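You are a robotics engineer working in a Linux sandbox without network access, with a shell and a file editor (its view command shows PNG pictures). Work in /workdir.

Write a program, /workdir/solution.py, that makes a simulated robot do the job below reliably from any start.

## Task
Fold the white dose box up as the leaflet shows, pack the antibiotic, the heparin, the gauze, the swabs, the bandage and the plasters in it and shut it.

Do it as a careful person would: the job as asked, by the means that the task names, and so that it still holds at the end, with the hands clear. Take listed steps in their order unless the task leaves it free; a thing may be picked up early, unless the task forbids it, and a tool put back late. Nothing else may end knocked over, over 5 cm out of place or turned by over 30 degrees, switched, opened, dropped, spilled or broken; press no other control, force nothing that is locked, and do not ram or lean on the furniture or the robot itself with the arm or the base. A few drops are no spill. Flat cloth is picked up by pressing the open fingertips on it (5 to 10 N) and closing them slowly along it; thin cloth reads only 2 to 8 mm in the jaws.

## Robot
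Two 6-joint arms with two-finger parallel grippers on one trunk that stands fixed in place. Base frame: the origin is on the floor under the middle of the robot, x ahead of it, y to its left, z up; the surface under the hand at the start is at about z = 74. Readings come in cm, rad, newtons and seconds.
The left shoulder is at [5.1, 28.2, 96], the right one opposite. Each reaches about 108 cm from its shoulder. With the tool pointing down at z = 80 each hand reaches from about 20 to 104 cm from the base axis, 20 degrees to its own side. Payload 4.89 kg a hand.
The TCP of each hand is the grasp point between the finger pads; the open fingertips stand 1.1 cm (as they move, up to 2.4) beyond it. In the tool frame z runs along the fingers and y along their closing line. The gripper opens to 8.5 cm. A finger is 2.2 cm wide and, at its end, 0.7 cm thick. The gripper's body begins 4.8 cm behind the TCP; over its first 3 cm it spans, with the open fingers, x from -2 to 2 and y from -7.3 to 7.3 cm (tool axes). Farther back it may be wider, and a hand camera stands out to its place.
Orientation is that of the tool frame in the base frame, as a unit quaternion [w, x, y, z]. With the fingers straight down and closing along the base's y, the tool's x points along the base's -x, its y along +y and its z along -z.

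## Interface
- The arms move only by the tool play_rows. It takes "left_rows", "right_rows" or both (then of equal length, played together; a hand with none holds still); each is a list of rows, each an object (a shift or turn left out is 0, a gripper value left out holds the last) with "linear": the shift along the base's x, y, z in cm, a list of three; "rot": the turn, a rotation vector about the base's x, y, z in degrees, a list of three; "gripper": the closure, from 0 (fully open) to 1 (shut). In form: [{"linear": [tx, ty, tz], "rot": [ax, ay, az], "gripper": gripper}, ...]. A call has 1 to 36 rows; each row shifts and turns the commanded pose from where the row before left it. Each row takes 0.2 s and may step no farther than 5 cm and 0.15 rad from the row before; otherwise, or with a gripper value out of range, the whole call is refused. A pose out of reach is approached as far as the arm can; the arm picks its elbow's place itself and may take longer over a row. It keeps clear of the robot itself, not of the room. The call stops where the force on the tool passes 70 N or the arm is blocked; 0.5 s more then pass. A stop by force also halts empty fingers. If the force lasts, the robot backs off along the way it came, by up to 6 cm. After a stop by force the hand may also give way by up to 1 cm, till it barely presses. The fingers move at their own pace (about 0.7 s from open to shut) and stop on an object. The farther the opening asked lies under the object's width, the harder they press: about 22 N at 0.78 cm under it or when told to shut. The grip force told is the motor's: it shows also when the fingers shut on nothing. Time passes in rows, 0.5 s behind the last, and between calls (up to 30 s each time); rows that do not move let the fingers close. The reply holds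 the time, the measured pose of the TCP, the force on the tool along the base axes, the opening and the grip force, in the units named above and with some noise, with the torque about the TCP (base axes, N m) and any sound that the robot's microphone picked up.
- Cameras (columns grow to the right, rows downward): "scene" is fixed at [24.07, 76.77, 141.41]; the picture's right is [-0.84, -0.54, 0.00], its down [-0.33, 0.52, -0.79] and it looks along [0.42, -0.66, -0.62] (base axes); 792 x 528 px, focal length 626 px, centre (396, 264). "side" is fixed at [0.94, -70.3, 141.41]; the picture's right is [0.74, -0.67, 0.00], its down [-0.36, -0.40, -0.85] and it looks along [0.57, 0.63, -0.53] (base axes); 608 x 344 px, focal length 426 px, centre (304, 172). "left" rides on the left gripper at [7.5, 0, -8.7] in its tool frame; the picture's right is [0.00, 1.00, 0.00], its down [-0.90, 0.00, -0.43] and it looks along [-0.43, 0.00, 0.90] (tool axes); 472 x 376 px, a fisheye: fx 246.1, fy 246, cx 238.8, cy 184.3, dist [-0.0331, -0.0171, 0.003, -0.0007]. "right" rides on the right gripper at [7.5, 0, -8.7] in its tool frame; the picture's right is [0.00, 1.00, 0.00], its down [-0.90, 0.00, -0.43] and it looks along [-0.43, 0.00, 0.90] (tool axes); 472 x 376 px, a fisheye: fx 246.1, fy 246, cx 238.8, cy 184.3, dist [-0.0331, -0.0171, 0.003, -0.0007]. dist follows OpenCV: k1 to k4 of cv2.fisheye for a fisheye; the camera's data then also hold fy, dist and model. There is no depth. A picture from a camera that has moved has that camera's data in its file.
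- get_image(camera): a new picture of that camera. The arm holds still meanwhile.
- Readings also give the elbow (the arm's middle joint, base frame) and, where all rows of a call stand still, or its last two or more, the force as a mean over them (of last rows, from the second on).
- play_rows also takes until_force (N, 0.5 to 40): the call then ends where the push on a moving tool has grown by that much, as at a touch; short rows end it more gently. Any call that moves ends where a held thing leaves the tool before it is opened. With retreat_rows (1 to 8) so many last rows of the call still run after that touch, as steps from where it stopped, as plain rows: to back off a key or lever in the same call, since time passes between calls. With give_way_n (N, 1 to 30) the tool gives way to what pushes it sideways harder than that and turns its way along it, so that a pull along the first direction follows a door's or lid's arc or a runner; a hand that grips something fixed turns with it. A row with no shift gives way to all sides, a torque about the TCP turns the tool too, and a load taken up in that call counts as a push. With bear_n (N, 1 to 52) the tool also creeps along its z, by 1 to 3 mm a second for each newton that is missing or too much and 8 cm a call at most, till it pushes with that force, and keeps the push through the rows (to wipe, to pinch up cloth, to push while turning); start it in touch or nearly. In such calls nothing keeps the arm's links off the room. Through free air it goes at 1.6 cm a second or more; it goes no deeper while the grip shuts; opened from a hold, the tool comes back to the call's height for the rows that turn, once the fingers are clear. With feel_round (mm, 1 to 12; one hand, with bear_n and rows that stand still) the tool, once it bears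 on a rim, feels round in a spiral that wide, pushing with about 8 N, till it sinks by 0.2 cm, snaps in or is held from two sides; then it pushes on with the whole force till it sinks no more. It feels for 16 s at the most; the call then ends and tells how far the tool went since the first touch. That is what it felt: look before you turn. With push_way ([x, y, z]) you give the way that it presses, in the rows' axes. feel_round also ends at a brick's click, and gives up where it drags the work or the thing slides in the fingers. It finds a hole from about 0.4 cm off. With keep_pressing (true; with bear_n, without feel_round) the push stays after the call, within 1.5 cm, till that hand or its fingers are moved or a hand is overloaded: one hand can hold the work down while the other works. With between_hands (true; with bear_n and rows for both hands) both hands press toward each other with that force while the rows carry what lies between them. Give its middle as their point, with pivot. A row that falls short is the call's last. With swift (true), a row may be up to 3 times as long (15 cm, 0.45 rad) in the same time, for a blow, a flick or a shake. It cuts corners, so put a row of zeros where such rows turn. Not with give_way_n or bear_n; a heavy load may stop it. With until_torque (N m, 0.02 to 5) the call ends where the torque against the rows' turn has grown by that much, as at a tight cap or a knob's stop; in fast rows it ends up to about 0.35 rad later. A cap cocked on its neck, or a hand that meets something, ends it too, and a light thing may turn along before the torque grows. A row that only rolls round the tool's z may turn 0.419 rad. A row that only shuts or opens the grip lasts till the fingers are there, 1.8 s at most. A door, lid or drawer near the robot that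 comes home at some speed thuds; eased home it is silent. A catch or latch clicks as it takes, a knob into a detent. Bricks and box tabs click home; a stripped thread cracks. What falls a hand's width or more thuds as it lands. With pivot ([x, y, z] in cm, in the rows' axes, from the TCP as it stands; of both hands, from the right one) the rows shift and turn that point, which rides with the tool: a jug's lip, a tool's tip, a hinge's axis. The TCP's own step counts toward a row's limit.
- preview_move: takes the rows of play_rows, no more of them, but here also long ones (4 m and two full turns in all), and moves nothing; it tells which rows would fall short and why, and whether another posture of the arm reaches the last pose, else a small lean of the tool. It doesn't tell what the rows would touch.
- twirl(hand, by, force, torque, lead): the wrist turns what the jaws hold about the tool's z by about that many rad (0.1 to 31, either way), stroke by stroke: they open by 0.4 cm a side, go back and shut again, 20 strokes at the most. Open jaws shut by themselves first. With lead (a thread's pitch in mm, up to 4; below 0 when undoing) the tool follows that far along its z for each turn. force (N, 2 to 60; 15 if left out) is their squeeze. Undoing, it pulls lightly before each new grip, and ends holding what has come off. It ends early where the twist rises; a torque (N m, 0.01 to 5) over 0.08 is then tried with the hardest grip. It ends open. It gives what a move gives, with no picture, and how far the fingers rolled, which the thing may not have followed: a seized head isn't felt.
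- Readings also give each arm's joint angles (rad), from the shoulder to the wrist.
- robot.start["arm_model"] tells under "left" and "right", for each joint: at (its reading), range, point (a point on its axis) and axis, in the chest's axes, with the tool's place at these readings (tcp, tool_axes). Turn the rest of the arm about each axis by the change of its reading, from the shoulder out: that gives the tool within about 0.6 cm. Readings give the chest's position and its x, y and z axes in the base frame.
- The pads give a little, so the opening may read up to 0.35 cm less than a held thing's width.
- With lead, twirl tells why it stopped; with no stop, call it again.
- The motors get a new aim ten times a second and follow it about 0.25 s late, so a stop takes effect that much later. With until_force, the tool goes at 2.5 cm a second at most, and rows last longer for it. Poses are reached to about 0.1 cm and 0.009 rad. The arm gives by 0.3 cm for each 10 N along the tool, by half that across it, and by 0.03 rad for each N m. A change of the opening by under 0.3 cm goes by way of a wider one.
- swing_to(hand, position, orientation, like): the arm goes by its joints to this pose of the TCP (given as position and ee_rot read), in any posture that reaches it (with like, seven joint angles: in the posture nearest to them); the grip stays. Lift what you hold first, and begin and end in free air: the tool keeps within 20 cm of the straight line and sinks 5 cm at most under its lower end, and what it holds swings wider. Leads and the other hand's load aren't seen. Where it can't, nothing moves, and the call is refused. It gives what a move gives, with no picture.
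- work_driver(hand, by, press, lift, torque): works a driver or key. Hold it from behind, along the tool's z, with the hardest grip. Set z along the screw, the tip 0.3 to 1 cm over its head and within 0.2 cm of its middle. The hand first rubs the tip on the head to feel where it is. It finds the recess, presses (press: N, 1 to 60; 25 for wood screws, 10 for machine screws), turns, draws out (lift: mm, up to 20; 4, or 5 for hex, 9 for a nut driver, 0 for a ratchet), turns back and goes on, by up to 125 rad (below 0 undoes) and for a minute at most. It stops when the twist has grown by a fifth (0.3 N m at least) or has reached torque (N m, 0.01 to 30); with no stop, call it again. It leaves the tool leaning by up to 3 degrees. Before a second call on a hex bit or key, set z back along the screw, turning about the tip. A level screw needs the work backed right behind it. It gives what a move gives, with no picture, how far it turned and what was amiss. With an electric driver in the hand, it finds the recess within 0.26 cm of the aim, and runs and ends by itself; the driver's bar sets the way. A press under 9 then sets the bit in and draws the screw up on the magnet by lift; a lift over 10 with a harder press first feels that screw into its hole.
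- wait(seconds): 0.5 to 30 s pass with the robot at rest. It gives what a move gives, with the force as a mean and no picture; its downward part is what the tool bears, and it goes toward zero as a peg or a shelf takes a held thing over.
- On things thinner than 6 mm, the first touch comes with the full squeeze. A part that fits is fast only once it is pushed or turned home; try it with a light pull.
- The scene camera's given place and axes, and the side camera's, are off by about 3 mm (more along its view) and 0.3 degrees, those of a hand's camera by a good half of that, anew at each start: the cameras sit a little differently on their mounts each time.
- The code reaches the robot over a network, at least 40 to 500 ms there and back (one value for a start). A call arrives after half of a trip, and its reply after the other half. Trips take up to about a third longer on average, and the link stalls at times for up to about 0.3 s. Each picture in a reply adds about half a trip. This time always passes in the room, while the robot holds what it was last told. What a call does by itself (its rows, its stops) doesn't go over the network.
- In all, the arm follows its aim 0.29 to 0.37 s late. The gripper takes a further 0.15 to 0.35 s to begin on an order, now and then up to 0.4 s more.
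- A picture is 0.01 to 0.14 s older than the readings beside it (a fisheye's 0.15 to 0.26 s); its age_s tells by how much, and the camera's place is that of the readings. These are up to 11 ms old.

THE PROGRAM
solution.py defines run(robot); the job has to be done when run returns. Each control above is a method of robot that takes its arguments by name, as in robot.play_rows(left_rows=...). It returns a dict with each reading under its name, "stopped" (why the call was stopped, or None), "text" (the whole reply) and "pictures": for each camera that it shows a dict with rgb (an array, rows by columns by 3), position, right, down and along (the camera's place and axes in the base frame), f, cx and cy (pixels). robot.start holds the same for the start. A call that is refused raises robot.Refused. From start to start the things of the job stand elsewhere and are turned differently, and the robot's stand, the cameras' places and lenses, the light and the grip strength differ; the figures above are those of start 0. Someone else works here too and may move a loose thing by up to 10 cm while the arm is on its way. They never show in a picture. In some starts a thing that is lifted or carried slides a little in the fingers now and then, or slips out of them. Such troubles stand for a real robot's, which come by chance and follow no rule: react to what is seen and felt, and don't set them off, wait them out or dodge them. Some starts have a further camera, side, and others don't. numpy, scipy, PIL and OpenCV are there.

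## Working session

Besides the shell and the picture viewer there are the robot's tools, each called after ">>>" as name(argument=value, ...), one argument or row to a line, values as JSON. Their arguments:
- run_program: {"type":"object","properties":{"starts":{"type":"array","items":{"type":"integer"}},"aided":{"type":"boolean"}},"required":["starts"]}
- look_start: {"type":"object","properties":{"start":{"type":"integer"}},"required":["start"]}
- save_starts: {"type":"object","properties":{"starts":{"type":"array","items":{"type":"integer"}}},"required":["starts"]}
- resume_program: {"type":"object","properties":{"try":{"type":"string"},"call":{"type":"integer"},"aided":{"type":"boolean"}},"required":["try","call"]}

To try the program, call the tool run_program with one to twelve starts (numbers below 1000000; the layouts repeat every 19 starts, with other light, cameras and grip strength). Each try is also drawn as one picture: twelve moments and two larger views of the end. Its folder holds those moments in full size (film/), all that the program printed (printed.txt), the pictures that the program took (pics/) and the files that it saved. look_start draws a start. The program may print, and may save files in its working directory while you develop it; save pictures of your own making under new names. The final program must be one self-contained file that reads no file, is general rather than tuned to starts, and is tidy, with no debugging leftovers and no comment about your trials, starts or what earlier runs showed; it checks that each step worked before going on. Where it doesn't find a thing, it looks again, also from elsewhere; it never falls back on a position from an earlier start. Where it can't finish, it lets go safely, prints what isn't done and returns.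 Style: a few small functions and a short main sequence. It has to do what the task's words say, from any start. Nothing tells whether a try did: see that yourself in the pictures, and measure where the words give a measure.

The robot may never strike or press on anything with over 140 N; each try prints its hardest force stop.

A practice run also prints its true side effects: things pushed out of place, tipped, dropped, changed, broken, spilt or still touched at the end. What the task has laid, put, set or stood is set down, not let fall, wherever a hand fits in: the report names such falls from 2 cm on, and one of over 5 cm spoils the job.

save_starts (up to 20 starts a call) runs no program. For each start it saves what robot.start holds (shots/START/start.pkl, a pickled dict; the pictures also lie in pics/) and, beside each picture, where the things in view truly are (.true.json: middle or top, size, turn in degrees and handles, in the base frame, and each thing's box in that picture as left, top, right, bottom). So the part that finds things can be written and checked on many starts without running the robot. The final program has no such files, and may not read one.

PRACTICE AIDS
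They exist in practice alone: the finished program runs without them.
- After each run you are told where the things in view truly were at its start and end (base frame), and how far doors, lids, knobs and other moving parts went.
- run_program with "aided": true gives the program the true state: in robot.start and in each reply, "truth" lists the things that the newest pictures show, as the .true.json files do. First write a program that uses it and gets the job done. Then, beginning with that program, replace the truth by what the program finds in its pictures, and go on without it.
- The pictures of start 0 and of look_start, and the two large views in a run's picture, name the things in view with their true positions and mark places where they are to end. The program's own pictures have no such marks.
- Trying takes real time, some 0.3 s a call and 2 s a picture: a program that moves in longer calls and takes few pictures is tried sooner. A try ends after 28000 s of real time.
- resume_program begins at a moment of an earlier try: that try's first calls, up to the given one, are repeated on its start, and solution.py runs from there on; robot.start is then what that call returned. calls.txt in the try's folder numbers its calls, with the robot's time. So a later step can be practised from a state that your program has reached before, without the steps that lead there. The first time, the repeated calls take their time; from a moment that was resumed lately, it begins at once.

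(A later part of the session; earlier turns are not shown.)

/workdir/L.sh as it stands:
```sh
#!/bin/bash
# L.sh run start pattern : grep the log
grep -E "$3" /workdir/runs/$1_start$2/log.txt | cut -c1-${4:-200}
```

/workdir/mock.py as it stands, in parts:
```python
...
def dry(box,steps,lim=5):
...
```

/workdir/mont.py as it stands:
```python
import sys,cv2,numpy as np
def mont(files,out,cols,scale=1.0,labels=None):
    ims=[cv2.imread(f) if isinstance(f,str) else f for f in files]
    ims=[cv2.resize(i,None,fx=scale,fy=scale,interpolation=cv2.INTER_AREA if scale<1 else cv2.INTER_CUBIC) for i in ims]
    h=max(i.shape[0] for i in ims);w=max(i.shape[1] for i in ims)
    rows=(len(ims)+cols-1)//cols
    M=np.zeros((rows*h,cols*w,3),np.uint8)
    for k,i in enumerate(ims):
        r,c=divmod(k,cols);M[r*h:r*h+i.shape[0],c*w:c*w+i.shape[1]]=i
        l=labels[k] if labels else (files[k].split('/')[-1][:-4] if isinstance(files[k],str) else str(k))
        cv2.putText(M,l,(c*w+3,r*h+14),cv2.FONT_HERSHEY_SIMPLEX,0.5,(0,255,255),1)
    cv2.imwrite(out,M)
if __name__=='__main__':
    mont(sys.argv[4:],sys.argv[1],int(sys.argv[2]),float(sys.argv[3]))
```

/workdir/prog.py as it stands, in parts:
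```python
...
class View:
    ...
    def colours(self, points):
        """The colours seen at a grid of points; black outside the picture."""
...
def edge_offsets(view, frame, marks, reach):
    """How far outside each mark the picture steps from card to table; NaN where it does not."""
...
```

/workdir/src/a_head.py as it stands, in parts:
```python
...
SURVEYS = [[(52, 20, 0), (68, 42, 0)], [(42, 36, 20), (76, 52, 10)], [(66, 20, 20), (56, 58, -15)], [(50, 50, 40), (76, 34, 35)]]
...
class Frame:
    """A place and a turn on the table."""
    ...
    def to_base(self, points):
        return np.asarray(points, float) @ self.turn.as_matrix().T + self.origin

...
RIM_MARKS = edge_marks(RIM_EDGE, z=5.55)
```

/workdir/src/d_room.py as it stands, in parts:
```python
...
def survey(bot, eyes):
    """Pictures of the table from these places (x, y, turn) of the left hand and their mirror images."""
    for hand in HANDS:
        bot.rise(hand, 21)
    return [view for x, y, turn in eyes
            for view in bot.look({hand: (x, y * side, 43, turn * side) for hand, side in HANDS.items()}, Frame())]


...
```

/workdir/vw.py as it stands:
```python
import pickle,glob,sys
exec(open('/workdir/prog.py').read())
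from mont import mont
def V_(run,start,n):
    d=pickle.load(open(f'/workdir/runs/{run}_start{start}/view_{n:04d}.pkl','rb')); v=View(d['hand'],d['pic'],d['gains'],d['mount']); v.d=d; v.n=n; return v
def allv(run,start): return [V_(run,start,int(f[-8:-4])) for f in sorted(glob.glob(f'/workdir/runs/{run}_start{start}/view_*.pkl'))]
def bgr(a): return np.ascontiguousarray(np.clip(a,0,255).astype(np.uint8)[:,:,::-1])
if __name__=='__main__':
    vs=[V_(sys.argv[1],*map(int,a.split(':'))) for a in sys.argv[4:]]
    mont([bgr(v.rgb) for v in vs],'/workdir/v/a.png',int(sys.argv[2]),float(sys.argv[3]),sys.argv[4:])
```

```bash
cd /workdir
for s in 16 6 0 5; do echo "--- $s"; ./L.sh 044 $s "==|FAILED" 60 | tr '\n' ' '; echo; grep -B1 "TRUTH USED" runs/044_start$s/log.txt | grep fit | cut -c1-75; done; echo; sed -n '/== shut/,$p' runs/044_start16/log.txt | cut -c1-210
```

```text
--- 16
== make room #0  == fold the sides up #52 {'left': [0.223, 0.119, 0.021, -0.0 == fold the front ears in #75  == fold the front wall and roll it in #88  == fold the back ears in #127  == crease the wings and the flap #140  == fold the back wall up #179  == pack the box #193  == shut the lid #295  FAILED the lid does not stay shut 
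   fit #158 locate:423 (71.2 6.1 1.5) q0.33 err(0.14 0.18 -0.2) llw99 rbe89
   fit #197 locate:423 (70.9 6.0 0.4) q0.61 err(-0.31 -0.08 -0.0) ls91 wt78
   fit #214 locate:423 (70.9 6.0 0.3) q0.64 err(-0.33 0.00 -0.1) ls91 wt78 
   fit #263 locate:423 (70.9 6.4 1.1) q0.65 err(-0.32 0.04 -0.1) ls91 wt78 
   fit #279 locate:423 (70.9 6.4 1.0) q0.64 err(-0.33 0.00 -0.1) ls91 wt78 
--- 6
== make room #0  == fold the sides up #78 {'left': [0.243, 0.082, 0.041, -0.0 == fold the front ears in #101  == fold the front wall and roll it in #114  == fold the back ears in #153  == crease the wings and the flap #166  == fold the back wall up #205  == pack the box #219  == shut the lid #320  FAILED the lid jams 
   fit #155 locate:423 (67.7 8.5 0.2) q0.65 err(-0.32 0.12 0.1) ls89 wt80 l
   fit #184 locate:423 (68.0 8.6 0.2) q0.34 err(-0.06 0.18 -0.0) llw99 lbe8
   fit #210 locate:423 (67.9 8.6 0.2) q0.59 err(-0.47 0.13 -0.0) lf88 ls91 
   fit #222 locate:423 (68.0 8.7 -0.5) q0.61 err(-0.54 0.10 0.1) ls91 wt78 
   fit #239 locate:423 (68.0 8.7 -0.5) q0.61 err(-0.54 0.10 0.1) ls91 wt78 
   fit #255 locate:423 (68.0 8.7 -0.4) q0.61 err(-0.53 0.07 0.1) ls91 wt78 
   fit #271 locate:423 (68.0 8.7 -0.6) q0.61 err(-0.48 0.04 0.1) ls91 wt78 
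   fit #288 locate:423 (68.1 8.9 -0.2) q0.62 err(-0.41 -0.12 0.3) ls91 wt78
   fit #304 locate:423 (68.1 8.9 -0.2) q0.64 err(-0.48 -0.09 0.1) ls91 wt78
   fit #320 locate:423 (68.2 8.9 -0.1) q0.64 err(-0.43 -0.07 0.1) ls91 wt78
   fit #323 locate:423 (68.1 9.0 -0.2) q0.59 err(-0.51 0.03 0.1) ls91 wt78 
--- 0
== make room #0  == fold the sides up #88 {'left': [0.059, -0.031, 0.05, 0.00 == fold the front ears in #112  == fold the front wall and roll it in #125  == fold the back ears in #164  == crease the wings and the flap #177  == fold the back wall up #217  == pack the box #231  == shut the lid #350  FAILED the lid jams 
   fit #195 locate:423 (63.2 8.6 -1.7) q0.34 err(0.02 0.13 0.1) llw99 rbe89
--- 5
== make room #0  == fold the sides up #100 {'left': [0.012, -0.028, 0.048, 0. == fold the front ears in #123  == fold the front wall and roll it in #136  == fold the back ears in #176  == crease the wings and the flap #189  == fold the back wall up #228  == pack the box #242  == shut the lid #355  FAILED the lid does not stay shut 
   fit #207 locate:423 (62.8 0.5 1.5) q0.34 err(0.17 0.17 -0.2) llw99 lbe90

== shut the lid #295 
#296 623.6 park:415 r(-4.05 -48.12 24.28) F(0.5 -0.1 -0.2) o0.00 | err(-0.26 0.02 0.1) lf89 wt78 rlw89 fw90 lid-1 rfe90 iw101 lfe90 
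#297 626.5 locate:422.look l(7.72 0.11 18.92) F(0.6 -0.0 -0.7) o0.00 | err(-0.26 0.02 0.1) ls91 wt78 lfe90 lbe88 iw101 fw90 lf89 bw30 
   fit #298 locate:423 (71.0 6.3 1.0) q0.61 err(-0.22 -0.05 0.0) ls91 wt78 lfe90 lbe88 iw101 fw90 lf89 bw30
#299 630.3 hold_front:941 l(3.74 9.36 6.24) F(0.5 -1.6 0.0) o0.00 | err(-0.22 -0.05 0.2) wt78 iw101 fw90 lfe90 rfe90 ls91 rs89 lbe88 
#300 632.7 hold_front:942.hold_down18 l(3.73 9.35 5.62) F(-4.9 0.2 19.3) o0.00 | err(-0.32 -0.05 -0.1) wt78 iw101 fw90 lfe90 rfe90 ls91 rs89 lbe88 
#301 635.4 shut_lid:1019 r(0.41 -32.33 7.83) F(-0.2 -0.2 -0.6) o0.00 | err(-0.32 -0.05 0.1) wt78 iw101 fw90 lf89 lfe90 lid-1 rfe90 ls91 
#302 640.4 shut_lid:1020 r(-0.19 -3.31 15.22) F(0.1 -1.1 0.0) o0.00 | err(-0.32 -0.05 -0.1) lid33 wt78 iw101 fw90 lfe90 lf89 rlw89 llw99 
#303 641.5 shut_lid:1024 r(0.10 -2.18 14.56) F(-1.3 -1.5 1.2) o0.00 | err(-0.32 -0.05 -0.2) lid40 wt78 iw101 fw90 lfe90 lf89 rlw89 llw99 
#304 642.7 shut_lid:1024 r(0.06 -0.96 13.43) F(1.1 -0.5 0.5) o0.00 | err(-0.32 -0.05 -0.2) lid48 wt78 iw101 fw90 lfe90 lf89 rlw89 llw99 
#305 643.9 shut_lid:1024 r(-0.12 0.34 12.50) F(-0.4 -1.9 0.5) o0.00 | err(-0.32 -0.05 -0.1) lid55 wt78 iw101 fw90 lfe90 lf89 rlw89 llw99 
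#306 645.0 shut_lid:1024 r(-0.06 1.63 11.30) F(0.2 0.2 0.7) o0.00 | err(-0.32 -0.05 -0.1) lid63 wt78 lf89 iw101 fw90 lfe90 rlw89 llw99 
#307 646.2 shut_lid:1024 r(0.01 2.35 9.67) F(0.7 -0.7 1.7) o0.00 | err(-0.32 -0.05 -0.2) lid71 lf101 wt78 iw101 fw90 lfe90 rlw89 llw99 
#308 647.3 shut_lid:1024 r(-0.03 2.62 8.51) F(1.2 -0.1 1.9) o0.00 | err(-0.32 -0.05 -0.2) lid77 lf104 wt78 iw101 fw90 lfe90 rlw89 llw99 
#309 648.5 shut_lid:1024 r(0.02 2.71 7.26) F(0.8 -0.9 2.4) o0.00 | err(-0.32 -0.05 -0.2) lid83 wt78 lf110 iw101 fw90 lfe90 rlw89 llw99 
#310 650.2 park:414.rise l(3.63 9.19 21.20) F(0.1 0.9 -0.4) o0.00 | err(-0.32 0.05 0.2) lid84 lf94 wt78 iw101 fw90 rlw89 llw99 bw90 
#311 653.4 park:415 l(-3.95 32.24 23.97) F(0.3 -0.5 0.5) o0.00 | err(-0.32 0.05 0.2) lid84 lf94 wt78 iw101 fw90 rlw89 llw99 bw90 
#312 654.3 shut_lid:1028 r(0.04 2.90 5.83) F(0.0 1.3 -0.1) o0.00 | err(-0.32 0.05 0.3) lid90 wt78 lf90 iw101 fw90 rlw89 llw99 rs89 
#313 657.1 shut_lid:1030.bear6 r(0.03 2.88 5.40) F(0.0 0.8 4.4) o0.00 | err(-0.32 0.05 0.3) lid92 wt78 lf89 iw101 fw90 rlw89 llw99 rs90 
#314 659.9 shut_lid:1030.bear12 r(0.04 2.87 5.39) F(-1.9 -0.3 12.0) o0.00 | err(-0.32 0.05 0.3) lid92 wt78 lf89 iw101 fw90 rlw89 llw99 rs90 
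#315 668.5 shut_lid:1031.wait l(-3.96 32.24 23.97) F(0.0 0.1 -0.1) o0.00 r(0.05 2.87 5.39) F(-1.6 0.8 12.8) o0.00 | err(-0.32 0.05 0.3) lid92 wt78 lf89 iw101 fw90 rlw89 llw99 rs90 
#316 669.8 shut_lid:1032.rise r(0.16 2.78 13.43) F(0.6 -0.2 -0.8) o0.00 | err(-0.32 0.05 0.3) lid90 wt78 lf89 iw101 fw90 rlw89 llw99 rs90 
#317 672.2 shut_lid:1033 r(-0.18 6.70 8.86) F(-0.9 0.1 0.7) o0.00 | err(-0.32 0.05 0.3) wt78 lf89 iw101 fw90 lid90 rfe90 lfe90 rlw89 
#318 675.0 shut_lid:1034 r(0.01 6.42 5.04) F(-0.8 -0.5 0.2) o0.00 | err(-0.32 0.05 0.3) wt78 iw101 lf89 fw90 lid94 rfe90 lfe90 rlw89 
#319 676.7 park:414.rise r(0.12 6.23 22.20) F(-0.1 0.4 0.2) o0.00 | err(-0.32 0.05 0.3) wt78 lid90 lf90 iw101 fw90 rfe90 lfe90 rlw89 
#320 680.3 park:415 r(-3.82 -47.56 23.98) F(-0.4 0.1 0.1) o0.00 | err(-0.32 0.05 0.3) wt78 lf90 fw90 rfe90 iw101 lfe90 lid90 rlw89 
FAILED the lid does not stay shut
END {'antibiotic': ([72.3, 10.2, 75.4], 0), 'heparin': ([72.5, 2.2, 75.3], 0), 'gauze': ([65.4, 9.3, 75.3], 0), 'swabs': ([77.7, 9.8, 75.4], 0), 'bandage': ([77.8, 2.7, 75.5], 0), 'plasters': ([65.8, 2.6, 75.2]
```

View /workdir/runs/044_start16/film.png

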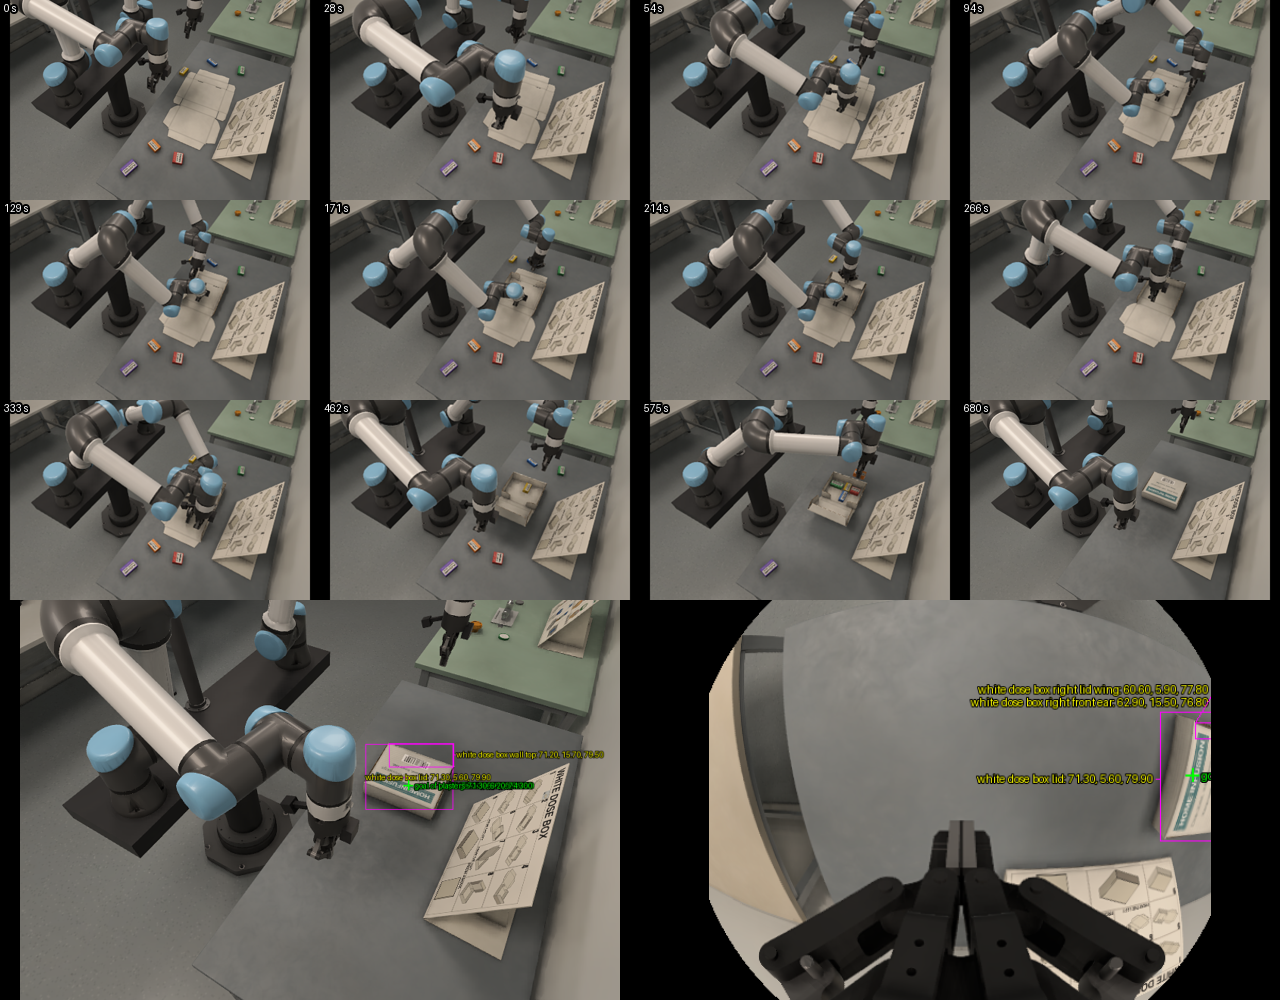

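```bash
cd /workdir && for s in 5 6 0; do echo "-- $s"; sed -n '/== shut/,$p' runs/044_start$s/log.txt | grep -v "^END" | cut -c1-230 | sed 's/wt[78][0-9] //;s/iw[0-9]* //;s/fw90 //;s/[lr]fe90 //g' | tail -n +4| head -22; done
```

```text
-- 5
   fit #358 locate:423 (62.6 0.6 1.5) q0.59 err(-0.25 -0.05 0.1) ls90 lbe89 lf89 bw31
#359 727.0 hold_front:941 l(3.61 9.27 6.46) F(-0.1 -0.2 -0.3) o0.00 | err(-0.25 -0.05 0.0) ls90 rs90 lbe89 
#360 729.3 hold_front:942.hold_down18 l(3.63 9.27 5.64) F(-6.3 1.5 20.5) o0.00 | err(-0.25 -0.05 0.0) ls90 rs90 lbe89 
#361 732.1 shut_lid:1019 r(0.08 -32.42 8.11) F(-0.9 -0.5 0.4) o0.00 | err(-0.25 -0.05 0.1) lf89 lid-1 ls90 
#362 737.0 shut_lid:1020 r(0.03 -3.42 15.16) F(-0.1 -2.0 -0.3) o0.00 | err(-0.25 -0.05 0.3) lid33 lf89 rlw90 llw98 
#363 738.9 shut_lid:1024 r(-0.14 -2.15 14.32) F(0.9 -1.6 1.1) o0.00 | err(-0.25 -0.05 0.3) lid40 lf89 rlw90 llw98 
#364 740.0 shut_lid:1024 r(0.02 -0.75 13.44) F(0.1 -0.9 0.6) o0.00 | err(-0.25 -0.05 0.2) lid48 lf89 rlw90 llw98 
#365 741.2 shut_lid:1024 r(-0.03 0.39 12.44) F(0.4 -0.9 0.7) o0.00 | err(-0.25 -0.05 0.2) lid55 lf89 rlw90 llw98 
#366 742.4 shut_lid:1024 r(-0.07 1.44 11.22) F(-0.4 -0.3 0.9) o0.00 | err(-0.25 -0.05 0.2) lid63 lf89 rlw90 llw98 
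#367 743.5 shut_lid:1024 r(0.11 2.21 9.69) F(-0.8 -1.0 1.4) o0.00 | err(-0.25 -0.05 0.1) lid71 lf101 llw98 rlw90 
#368 744.7 shut_lid:1024 r(0.01 2.51 8.65) F(0.9 0.2 1.9) o0.00 | err(-0.25 -0.05 0.2) lid76 lf105 rlw90 llw98 
#369 745.8 shut_lid:1024 r(-0.03 2.87 7.36) F(-2.3 -1.9 4.4) o0.00 | err(-0.25 -0.05 0.2) lid82 lf112 rlw90 llw98 
#370 747.5 park:414.rise l(3.63 9.14 21.34) F(-0.1 -0.2 -0.1) o0.00 | err(-0.34 0.05 0.3) lid84 lf95 rlw90 llw98 rs90 
#371 750.7 park:415 l(-4.18 32.19 23.79) F(0.2 -0.4 0.3) o0.00 | err(-0.34 0.05 0.3) lid84 lf95 rlw90 llw98 rs90 
#372 752.5 shut_lid:1028 r(-0.05 2.97 6.03) F(-0.3 0.4 1.2) o0.00 | err(-0.34 0.05 0.3) lid89 lf91 rlw90 llw98 rs90 
#373 755.2 shut_lid:1030.bear6 r(-0.05 2.96 5.41) F(-1.3 -0.2 5.2) o0.00 | err(-0.34 0.05 0.3) lid92 lf89 rlw90 llw98 rs90 
#374 757.9 shut_lid:1030.bear12 r(-0.05 2.96 5.40) F(-2.5 -1.3 12.1) o0.00 | err(-0.34 0.05 0.3) lid92 lf89 rlw90 llw98 rs90 
#375 766.6 shut_lid:1031.wait l(-4.21 32.20 23.82) F(-0.1 0.4 0.3) o0.00 r(-0.03 2.96 5.40) F(-2.1 0.5 11.2) o0.00 | err(-0.34 0.05 0.3) lid92 lf89 rlw90 llw98 rs90 
#376 767.9 shut_lid:1032.rise r(-0.10 2.98 13.43) F(-0.3 0.1 -0.1) o0.00 | err(-0.34 0.05 0.3) lid84 lf92 rlw90 llw98 rs90 
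#377 770.0 shut_lid:1033 r(-0.00 6.53 9.71) F(-2.7 1.8 14.2) o0.00 | err(-0.34 0.05 0.3) lf89 lid80 rlw90 
#378 771.1 shut_lid:1034 r(0.01 6.52 9.79) F(-0.1 -0.1 3.9) o0.00 | err(-0.34 0.05 0.3) lf89 lid80 rlw90 !! stopped in row 2 (right hand): F
#379 772.7 park:414.rise r(0.05 6.58 21.87) F(1.0 0.4 -1.1) o0.00 | err(-0.34 0.05 0.3) lf89 lid60 rlw90 llw98 
-- 6
   fit #323 locate:423 (68.1 9.0 -0.2) q0.59 err(-0.51 0.03 0.1) ls91 lbe88 lf88 bw23
   TRUTH USED
#324 625.3 hold_front:941 l(3.95 9.48 6.35) F(0.1 -0.5 -0.4) o0.01 | err(0.00 0.00 -0.2) ls91 rs89 lbe88 
#325 627.6 hold_front:942.hold_down18 l(3.95 9.53 5.57) F(-5.9 0.1 17.5) o0.01 | err(0.00 0.00 -0.2) ls91 rs89 lbe88 
#326 630.2 shut_lid:1019 r(0.02 -32.47 8.07) F(-0.5 -0.6 -0.7) o0.00 | err(0.00 0.00 -0.0) lf88 lid-2 ls91 
#327 635.3 shut_lid:1020 r(0.01 -3.43 15.31) F(-0.8 -3.8 2.7) o0.00 | err(-0.20 -23.45 2.9) lf89 bw30 lbe88 lid18 llw99 rbe90 rlw89 ls91 
#328 636.3 shut_lid:1024 r(0.02 -2.37 14.49) F(-0.5 -4.2 2.8) o0.00 | err(-0.23 -24.87 3.5) lf89 bw17 lid31 lbe88 llw99 rbe89 rlw89 ls91 
#329 637.3 shut_lid:1024 r(0.13 -1.00 13.68) F(-0.9 -5.6 3.6) o0.00 | err(-0.18 -26.09 4.1) lf89 lid46 bw4 lbe88 llw99 rbe89 rlw89 ls91 
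#330 638.4 shut_lid:1024 r(0.18 -0.18 13.18) F(-3.2 -18.0 16.8) o0.00 | err(-0.18 -26.92 4.6) lf104 lid50 llw99 lbe88 rbe89 rlw89 ls91 
FAILED the lid jams
#331 640.2 let_go:1064.rise l(3.98 9.46 21.94) F(-0.6 -0.3 -0.8) o0.01 | err(0.01 -29.98 6.0) lf89 lid18 llw99 rlw89 bw19 lbe88 rbe89 ls91 
#332 641.5 let_go:1064.rise r(0.07 0.60 21.84) F(-0.2 -0.9 -0.2) o0.00 | err(0.02 -29.98 6.0) lf89 llw99 lid7 rlw89 lbe88 bw8 rbe89 ls91 
-- 0
   fit #353 locate:423 (63.3 9.3 -3.4) q0.62 err(-0.24 0.09 0.3) ls90 lbe89 lf88 bw22
#354 733.0 hold_front:941 l(3.75 9.40 6.60) F(0.4 0.0 -0.3) o0.01 | err(-0.24 0.09 0.2) ls90 rs90 lbe89 
#355 735.4 hold_front:942.hold_down18 l(3.77 9.38 5.59) F(-3.5 0.3 18.2) o0.01 | err(-0.24 0.09 0.2) ls90 rs90 lbe89 
#356 738.3 shut_lid:1019 r(-0.15 -32.31 7.95) F(0.2 -0.6 -0.3) o0.01 | err(-0.24 0.09 0.3) lf88 lid-2 ls90 
#357 743.3 shut_lid:1020 r(0.03 -3.52 15.42) F(-1.0 -3.8 3.1) o0.01 | err(-0.32 -23.28 3.0) lf89 bw31 lbe89 lid16 llw99 rbe89 rlw89 ls89 
#358 744.5 shut_lid:1024 r(0.16 -2.45 14.49) F(-0.4 -4.1 2.7) o0.01 | err(-0.41 -24.82 3.4) lf89 bw17 lid31 lbe89 llw99 rbe89 rlw89 ls89 
#359 745.8 shut_lid:1024 r(0.16 -1.09 13.71) F(-2.4 -4.6 3.3) o0.01 | err(-0.34 -25.97 4.1) lf89 lid45 bw5 lbe89 llw99 rbe89 rlw89 ls89 
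#360 747.0 shut_lid:1024 r(0.22 -0.24 13.28) F(-1.8 -17.1 17.5) o0.01 | err(-0.34 -26.70 4.5) lf104 lid50 llw99 lbe89 rbe89 rlw89 ls89 
FAILED the lid jams
#361 749.1 let_go:1064.rise l(3.76 9.35 21.70) F(0.4 0.0 0.4) o0.01 | err(-0.13 -29.71 5.9) lf89 lid19 llw99 rlw89 bw19 lbe88 rbe89 ls89 
#362 750.5 let_go:1064.rise r(0.12 0.16 22.15) F(0.3 0.6 0.0) o0.01 | err(-0.19 -29.71 5.8) lf88 llw99 lid7 rlw89 lbe88 bw8 rbe89 ls89 
```

```bash
cd /workdir && for s in 5 6 0; do echo "-- $s"; sed -n '/== fold the back wall/,/== pack/p' runs/044_start$s/log.txt | cut -c1-230 | sed 's/wt[78][0-9] //;s/iw[0-9]* //;s/fw90 //;s/[lr]fe90 //g' | tail -n 10| head -9; done; sed -n '/== pack/,$p' runs/044_start6/log.txt | head -19 | cut -c1-150
```

```text
-- 5
#234 473.8 hold_front:941 l(4.12 9.49 6.54) F(-0.5 0.0 0.1) o0.00 | err(-0.18 -0.03 0.1) lf89 ls90 
#235 476.1 hold_front:942.hold_down18 l(4.12 9.48 5.60) F(-4.9 1.5 19.1) o0.00 | err(-0.18 -0.03 0.1) lf89 ls90 
#236 482.4 raise_back_wall:958 r(-10.67 -24.79 2.01) F(0.7 0.1 -0.2) o3.00 | err(-0.18 -0.03 0.1) rlw97 lf89 
#237 483.8 raise_back_wall:959 r(-10.68 -24.65 2.05) F(2.7 1.5 0.1) o0.27 | err(-0.18 -0.04 0.3) rlw90 lf89 
#238 488.9 raise_back_wall:962 r(-10.81 -6.90 15.09) F(1.2 -2.4 2.3) o0.31 | err(-0.08 -0.14 1.1) rlw89 lid6 lf89 
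#239 491.6 raise_back_wall:963.wait l(4.23 9.45 5.58) F(-0.7 1.4 19.3) o0.00 r(-10.81 -6.89 15.09) F(0.9 -1.9 2.2) o0.31 | err(-0.08 -0.14 1.1) rlw89 lid6 lf89 
#240 494.1 raise_back_wall:964 r(-10.71 -18.60 12.33) F(-1.2 0.6 0.5) o0.31 | err(-0.18 -0.04 0.5) rlw90 lid2 lf89 
#241 497.3 raise_back_wall:966 r(-14.71 -18.91 24.05) F(-0.3 0.4 -0.8) o4.00 | err(-0.18 -0.04 0.5) ls90 rlw90 rs90 
#242 501.2 park:415 r(-3.94 -48.10 23.92) F(-0.6 -0.2 -0.7) o0.00 | err(-0.18 -0.04 0.5) ls90 rs90 lbe90 
-- 6
#211 405.2 hold_front:941 l(4.00 9.33 6.33) F(-0.5 -0.3 0.1) o0.00 | err(0.00 0.00 0.0) lf88 ls91 
#212 407.5 hold_front:942.hold_down18 l(4.04 9.32 5.65) F(-5.5 0.1 19.5) o0.00 | err(-0.10 0.00 0.2) lf88 ls91 
#213 414.5 raise_back_wall:958 r(-10.80 -24.60 2.15) F(-0.0 -0.4 0.1) o3.01 | err(-0.10 0.00 0.2) rlw96 lf88 
#214 415.8 raise_back_wall:959 r(-10.71 -24.69 2.19) F(0.3 1.0 1.0) o0.29 | err(-0.10 0.00 0.2) rlw90 lf88 
#215 420.8 raise_back_wall:962 r(-10.75 -7.29 15.16) F(1.0 -1.9 2.7) o0.29 | err(-0.10 -0.10 0.7) rlw89 lid6 lf88 !! right hand out of reach, approached as far as the arm can: row 22 (row 22: the arm wo
#216 423.4 raise_back_wall:963.wait l(4.18 9.33 5.63) F(-0.7 0.9 18.2) o0.00 r(-10.76 -7.28 15.16) F(0.6 -1.6 2.7) o0.29 | err(-0.10 -0.10 0.8) rlw89 lid6 lf88 
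#217 424.2 raise_back_wall:964 r(-10.74 -7.19 15.19) F(-0.8 -2.2 2.5) o0.29 | err(-0.10 -0.10 0.8) rlw89 lid6 lf88 !! right hand out of reach, approached as far as the arm can: row 1 (row 1: the arm wou
#218 428.5 raise_back_wall:966 r(-14.64 -18.93 24.09) F(0.4 -0.5 0.3) o4.01 | err(-0.10 -0.10 0.8) ls91 rs89 rlw89 
#219 431.5 park:415 r(-3.93 -47.95 23.82) F(-0.6 -0.3 0.0) o0.02 | err(-0.10 -0.10 0.8) ls91 rs89 lbe88 
-- 0
#223 465.1 hold_front:941 l(4.40 9.43 6.40) F(0.4 1.1 -0.4) o0.01 | err(-0.26 0.11 0.1) lf88 ls90 
#224 467.6 hold_front:942.hold_down18 l(4.40 9.42 5.57) F(-5.1 0.1 19.3) o0.01 | err(-0.26 0.11 0.1) lf88 ls90 
#225 475.0 raise_back_wall:958 r(-10.74 -24.69 2.09) F(1.1 0.1 -0.4) o3.00 | err(-0.26 0.11 0.2) rlw97 lf88 ls90 
#226 476.4 raise_back_wall:959 r(-10.68 -24.62 2.25) F(2.6 1.5 1.7) o0.33 | err(-0.26 0.11 0.5) rlw90 lf88 
#227 481.7 raise_back_wall:962 r(-10.79 -7.30 15.25) F(-0.4 -1.3 -0.1) o0.28 | err(-0.16 0.01 1.6) rlw89 lid6 lf88 ls90 !! right hand out of reach, approached as far as the arm can: row 22 (row 22: the arm wo
#228 484.4 raise_back_wall:963.wait l(4.56 9.45 5.57) F(-2.3 1.5 17.8) o0.01 r(-10.79 -7.30 15.23) F(-0.5 -1.4 -1.2) o0.28 | err(-0.16 0.01 1.6) rlw89 lid6 lf88 ls90 
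#229 485.4 raise_back_wall:964 r(-10.80 -7.30 15.24) F(0.2 -0.5 -0.3) o0.28 | err(-0.16 0.01 1.6) rlw89 lid6 lf88 ls90 !! right hand out of reach, approached as far as the arm can: row 1 (row 1: the arm would
#230 489.6 raise_back_wall:966 r(-14.77 -18.73 24.16) F(0.2 0.2 0.1) o3.99 | err(-0.16 0.01 1.8) ls90 rs90 rlw89 
#231 492.9 park:415 r(-3.77 -47.95 24.15) F(0.1 0.5 0.4) o0.00 | err(-0.16 0.01 1.8) ls90 rs90 lbe89 
== pack the box #219 
#220 432.8 pack_box:991.rise l(3.99 9.45 13.15) F(-0.6 0.6 0.1) o0.00 | err(-0.10 -0.10 0.8) wt78 iw101 fw90 lfe90 rfe90 ls91 rs89 lf88 
#221 436.2 locate:422.look l(7.52 -0.07 18.91) F(-1.0 -0.1 -0.7) o0.00 | err(-0.10 -0.10 0.8) ls91 wt78 lbe88 lfe90 iw101 fw90 lf88 bw22 
   fit #222 locate:423 (68.0 8.7 -0.5) q0.61 err(-0.54 0.10 0.1) ls91 wt78 lbe88 lfe90 iw101 fw90 lf88 bw22
   TRUTH USED
#223 437.4 sight_pack:469.rise l(7.42 -0.07 21.06) F(0.4 -0.7 -0.4) o0.00 | err(0.00 0.00 0.0) ls91 wt78 lbe88 lfe90 lf88 iw101 fw90 bw22 
#224 439.8 sight_pack:470 l(7.62 32.43 21.92) F(-0.4 0.8 -0.5) o0.00 | err(0.00 0.00 0.0) lf88 wt78 lfe90 fw90 rlw89 iw101 lid-2 llw99 
#225 441.8 sight_pack:473.look l(12.05 39.41 20.80) F(0.1 0.4 -0.5) o0.00 | err(0.00 0.00 0.0) lf88 rlw89 lid-2 llw99 lfe90 wt78 fw90 iw101 
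   pack #226 antibiotic (78.3 41.0 67) err(-0.10 0.08 0)
#227 443.8 pick:492 l(9.59 32.46 3.17) F(-0.2 -0.1 -0.4) o5.43 | err(0.00 0.00 -0.0) lfe90 lf88 fw90 wt78 iw101 rfe90 rlw89 ls91 
#228 445.6 pick:493 l(9.42 32.43 0.14) F(0.7 0.5 0.5) o5.38 | err(0.00 0.00 -0.0) lfe90 lf88 fw90 wt78 iw101 rfe90 rlw89 ls91 
#229 447.2 pick:494 l(9.54 32.54 0.18) F(0.1 -0.7 1.2) o3.56 | err(0.00 0.00 -0.0) lfe90 lf88 fw90 wt78 iw101 rfe90 rlw89 ls91 
#230 448.5 pick:495 l(9.41 32.48 3.52) F(-0.4 -0.7 -0.1) o3.56 | err(0.00 0.00 -0.0) lfe90 lf88 fw90 wt78 iw101 rfe90 rlw89 ls91 
#231 449.9 put_in:978 l(5.70 32.58 7.47) F(0.2 -1.1 0.1) o3.56 | err(0.00 0.00 0.0) lf88 wt78 lfe90 fw90 iw101 rfe90 rlw89 lid-2 
#232 454.6 put_in:981 l(0.99 3.78 7.61) F(0.0 -0.2 -0.2) o3.56 | err(0.00 0.00 0.0) wt78 iw101 fw90 lfe90 ls91 rfe90 rs89 lbe88 
#233 455.6 set_down:514 l(0.93 4.09 3.45) F(0.8 -0.4 -0.3) o3.56 | err(0.00 0.00 0.0) wt78 iw101 fw90 lfe90 rfe90 ls91 rs89 lbe88 
#234 458.1 set_down:515 l(1.15 3.98 0.47) F(-0.7 0.1 1.4) o3.56 | err(0.00 0.00 0.0) iw101 fw90 wt78 lfe90 ls91 rfe90 rs89 lbe88 !! stopped in row 10 
#235 459.6 release:508 l(1.15 3.98 0.47) F(-0.6 0.3 -1.1) o4.65 | err(0.00 0.00 0.0) iw101 fw90 wt78 lfe90 ls91 rfe90 rs89 lbe88 
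#236 461.4 release:509.rise l(1.18 4.08 19.05) F(-0.2 0.6 0.8) o4.65 | err(0.00 0.00 -0.0) wt78 iw101 fw90 lfe90 ls91 rfe90 rs89 lf88 
```

```bash
cd /workdir && for s in 16 6 0 5; do grep -h "out of reach" runs/044_start$s/log.txt | awk -v s=$s '{print s,$1,$3}'; done; grep "^#215" runs/044_start6/calls.txt | cut -c1-100; grep -h -o "row 22: the arm.*" -r runs/044_start6/*.txt | head -2; cat > m2.py <<'E'
from mock import *
import mock
for box in [(68.3,8.6,0),(63.3,9.2,-2),(71.2,6.1,0.5),(62.8,0.5,1.5),(60,13,0)]:
    dry(box,[lambda b:survey(b,SURVEYS[0])]+[eval(n) for n in sys.argv[2:]],float(sys.argv[1]))
E
python3 m2.py 9 raise_back_wall shut_lid
```

```text
6 #215 raise_back_wall:962
6 #217 raise_back_wall:964
0 #227 raise_back_wall:962
0 #229 raise_back_wall:964
row 22: the arm would meet the other arm; short by 0.4 cm and 0.017 rad)
failed the lid does not stay shut
(68.3, 8.6, 0) time 90.0 calls 35
   raise_back_wall:962<dry:53  3.9 w2 w3
   shut_lid:1024<dry:53  6.0 pad pad
   rise:395<park:414<shut_lid:1027  7.3 pad coup
failed the lid does not stay shut
(63.3, 9.2, -2) time 90.4 calls 35
   raise_back_wall:962<dry:53  3.6 w2 w3
   shut_lid:1024<dry:53  6.0 pad pad
   rise:395<park:414<shut_lid:1027  7.3 pad coup
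failed the lid does not stay shut
(71.2, 6.1, 0.5) time 90.2 calls 35
   raise_back_wall:962<dry:53  4.3 w2 w3
   shut_lid:1024<dry:53  6.0 pad pad
   rise:395<park:414<shut_lid:1027  7.3 pad coup
failed the lid does not stay shut
(62.8, 0.5, 1.5) time 90.4 calls 35
   raise_back_wall:962<dry:53  5.2 w2 w3
   shut_lid:1024<dry:53  6.0 pad pad
   rise:395<park:414<shut_lid:1027  7.3 pad coup
failed the lid does not stay shut
(60, 13, 0) time 90.60000000000001 calls 35
   raise_back_wall:962<dry:53  3.4 w2 w3
   raise_back_wall:964<dry:53  8.9 w2 w3
   shut_lid:1024<dry:53  6.0 pad pad
   rise:395<park:414<shut_lid:1027  7.3 pad coup
```

```bash
cd /workdir && cat > t8.py <<'E'
from vw import *
ims=[];lab=[]
for a in sys.argv[2:]:
    s,n=map(int,a.split(':')); v=V_(sys.argv[1],s,n); F=Frame(*v.d['true'])
    uu,vv=np.meshgrid(np.arange(14,-14,-0.07),np.arange(13,-13,-0.07),indexing='ij')
    im=bgr(v.colours(F.to_base(np.stack([uu,vv,uu*0+5.55],-1))))
    for p,nn in RIM_MARKS[::3]: cv2.circle(im,(int((13-p[1])/0.07),int((14-p[0])/0.07)),1,(0,0,255),-1)
    ims.append(im); lab.append(a)
    o=edge_offsets(v,F,RIM_MARKS,0.8); N=RIM_MARKS[:,1]
    print(a,[ (np.nanmedian(o[m]).round(2),np.isfinite(o[m]).mean().round(2)) for m in (N[:,0]>.5,N[:,0]<-.5,N[:,1]>.5)])
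mont(ims,'v/a.png',4,1,lab)
E
python3 t8.py 044 6:222 16:298 5:358 0:353 2>&1 | grep -v Warn
```

```text
  print(a,[ (np.nanmedian(o[m]).round(2),np.isfinite(o[m]).mean().round(2)) for m in (N[:,0]>.5,N[:,0]<-.5,N[:,1]>.5)])
6:222 [(np.float64(-0.55), np.float64(0.87)), (np.float64(nan), np.float64(0.0)), (np.float64(0.1), np.float64(0.89))]
16:298 [(np.float64(-0.2), np.float64(0.83)), (np.float64(nan), np.float64(0.0)), (np.float64(-0.05), np.float64(0.89))]
5:358 [(np.float64(-0.25), np.float64(0.91)), (np.float64(nan), np.float64(0.0)), (np.float64(-0.05), np.float64(0.89))]
0:353 [(np.float64(-0.25), np.float64(0.91)), (np.float64(nan), np.float64(0.0)), (np.float64(0.1), np.float64(0.89))]
```

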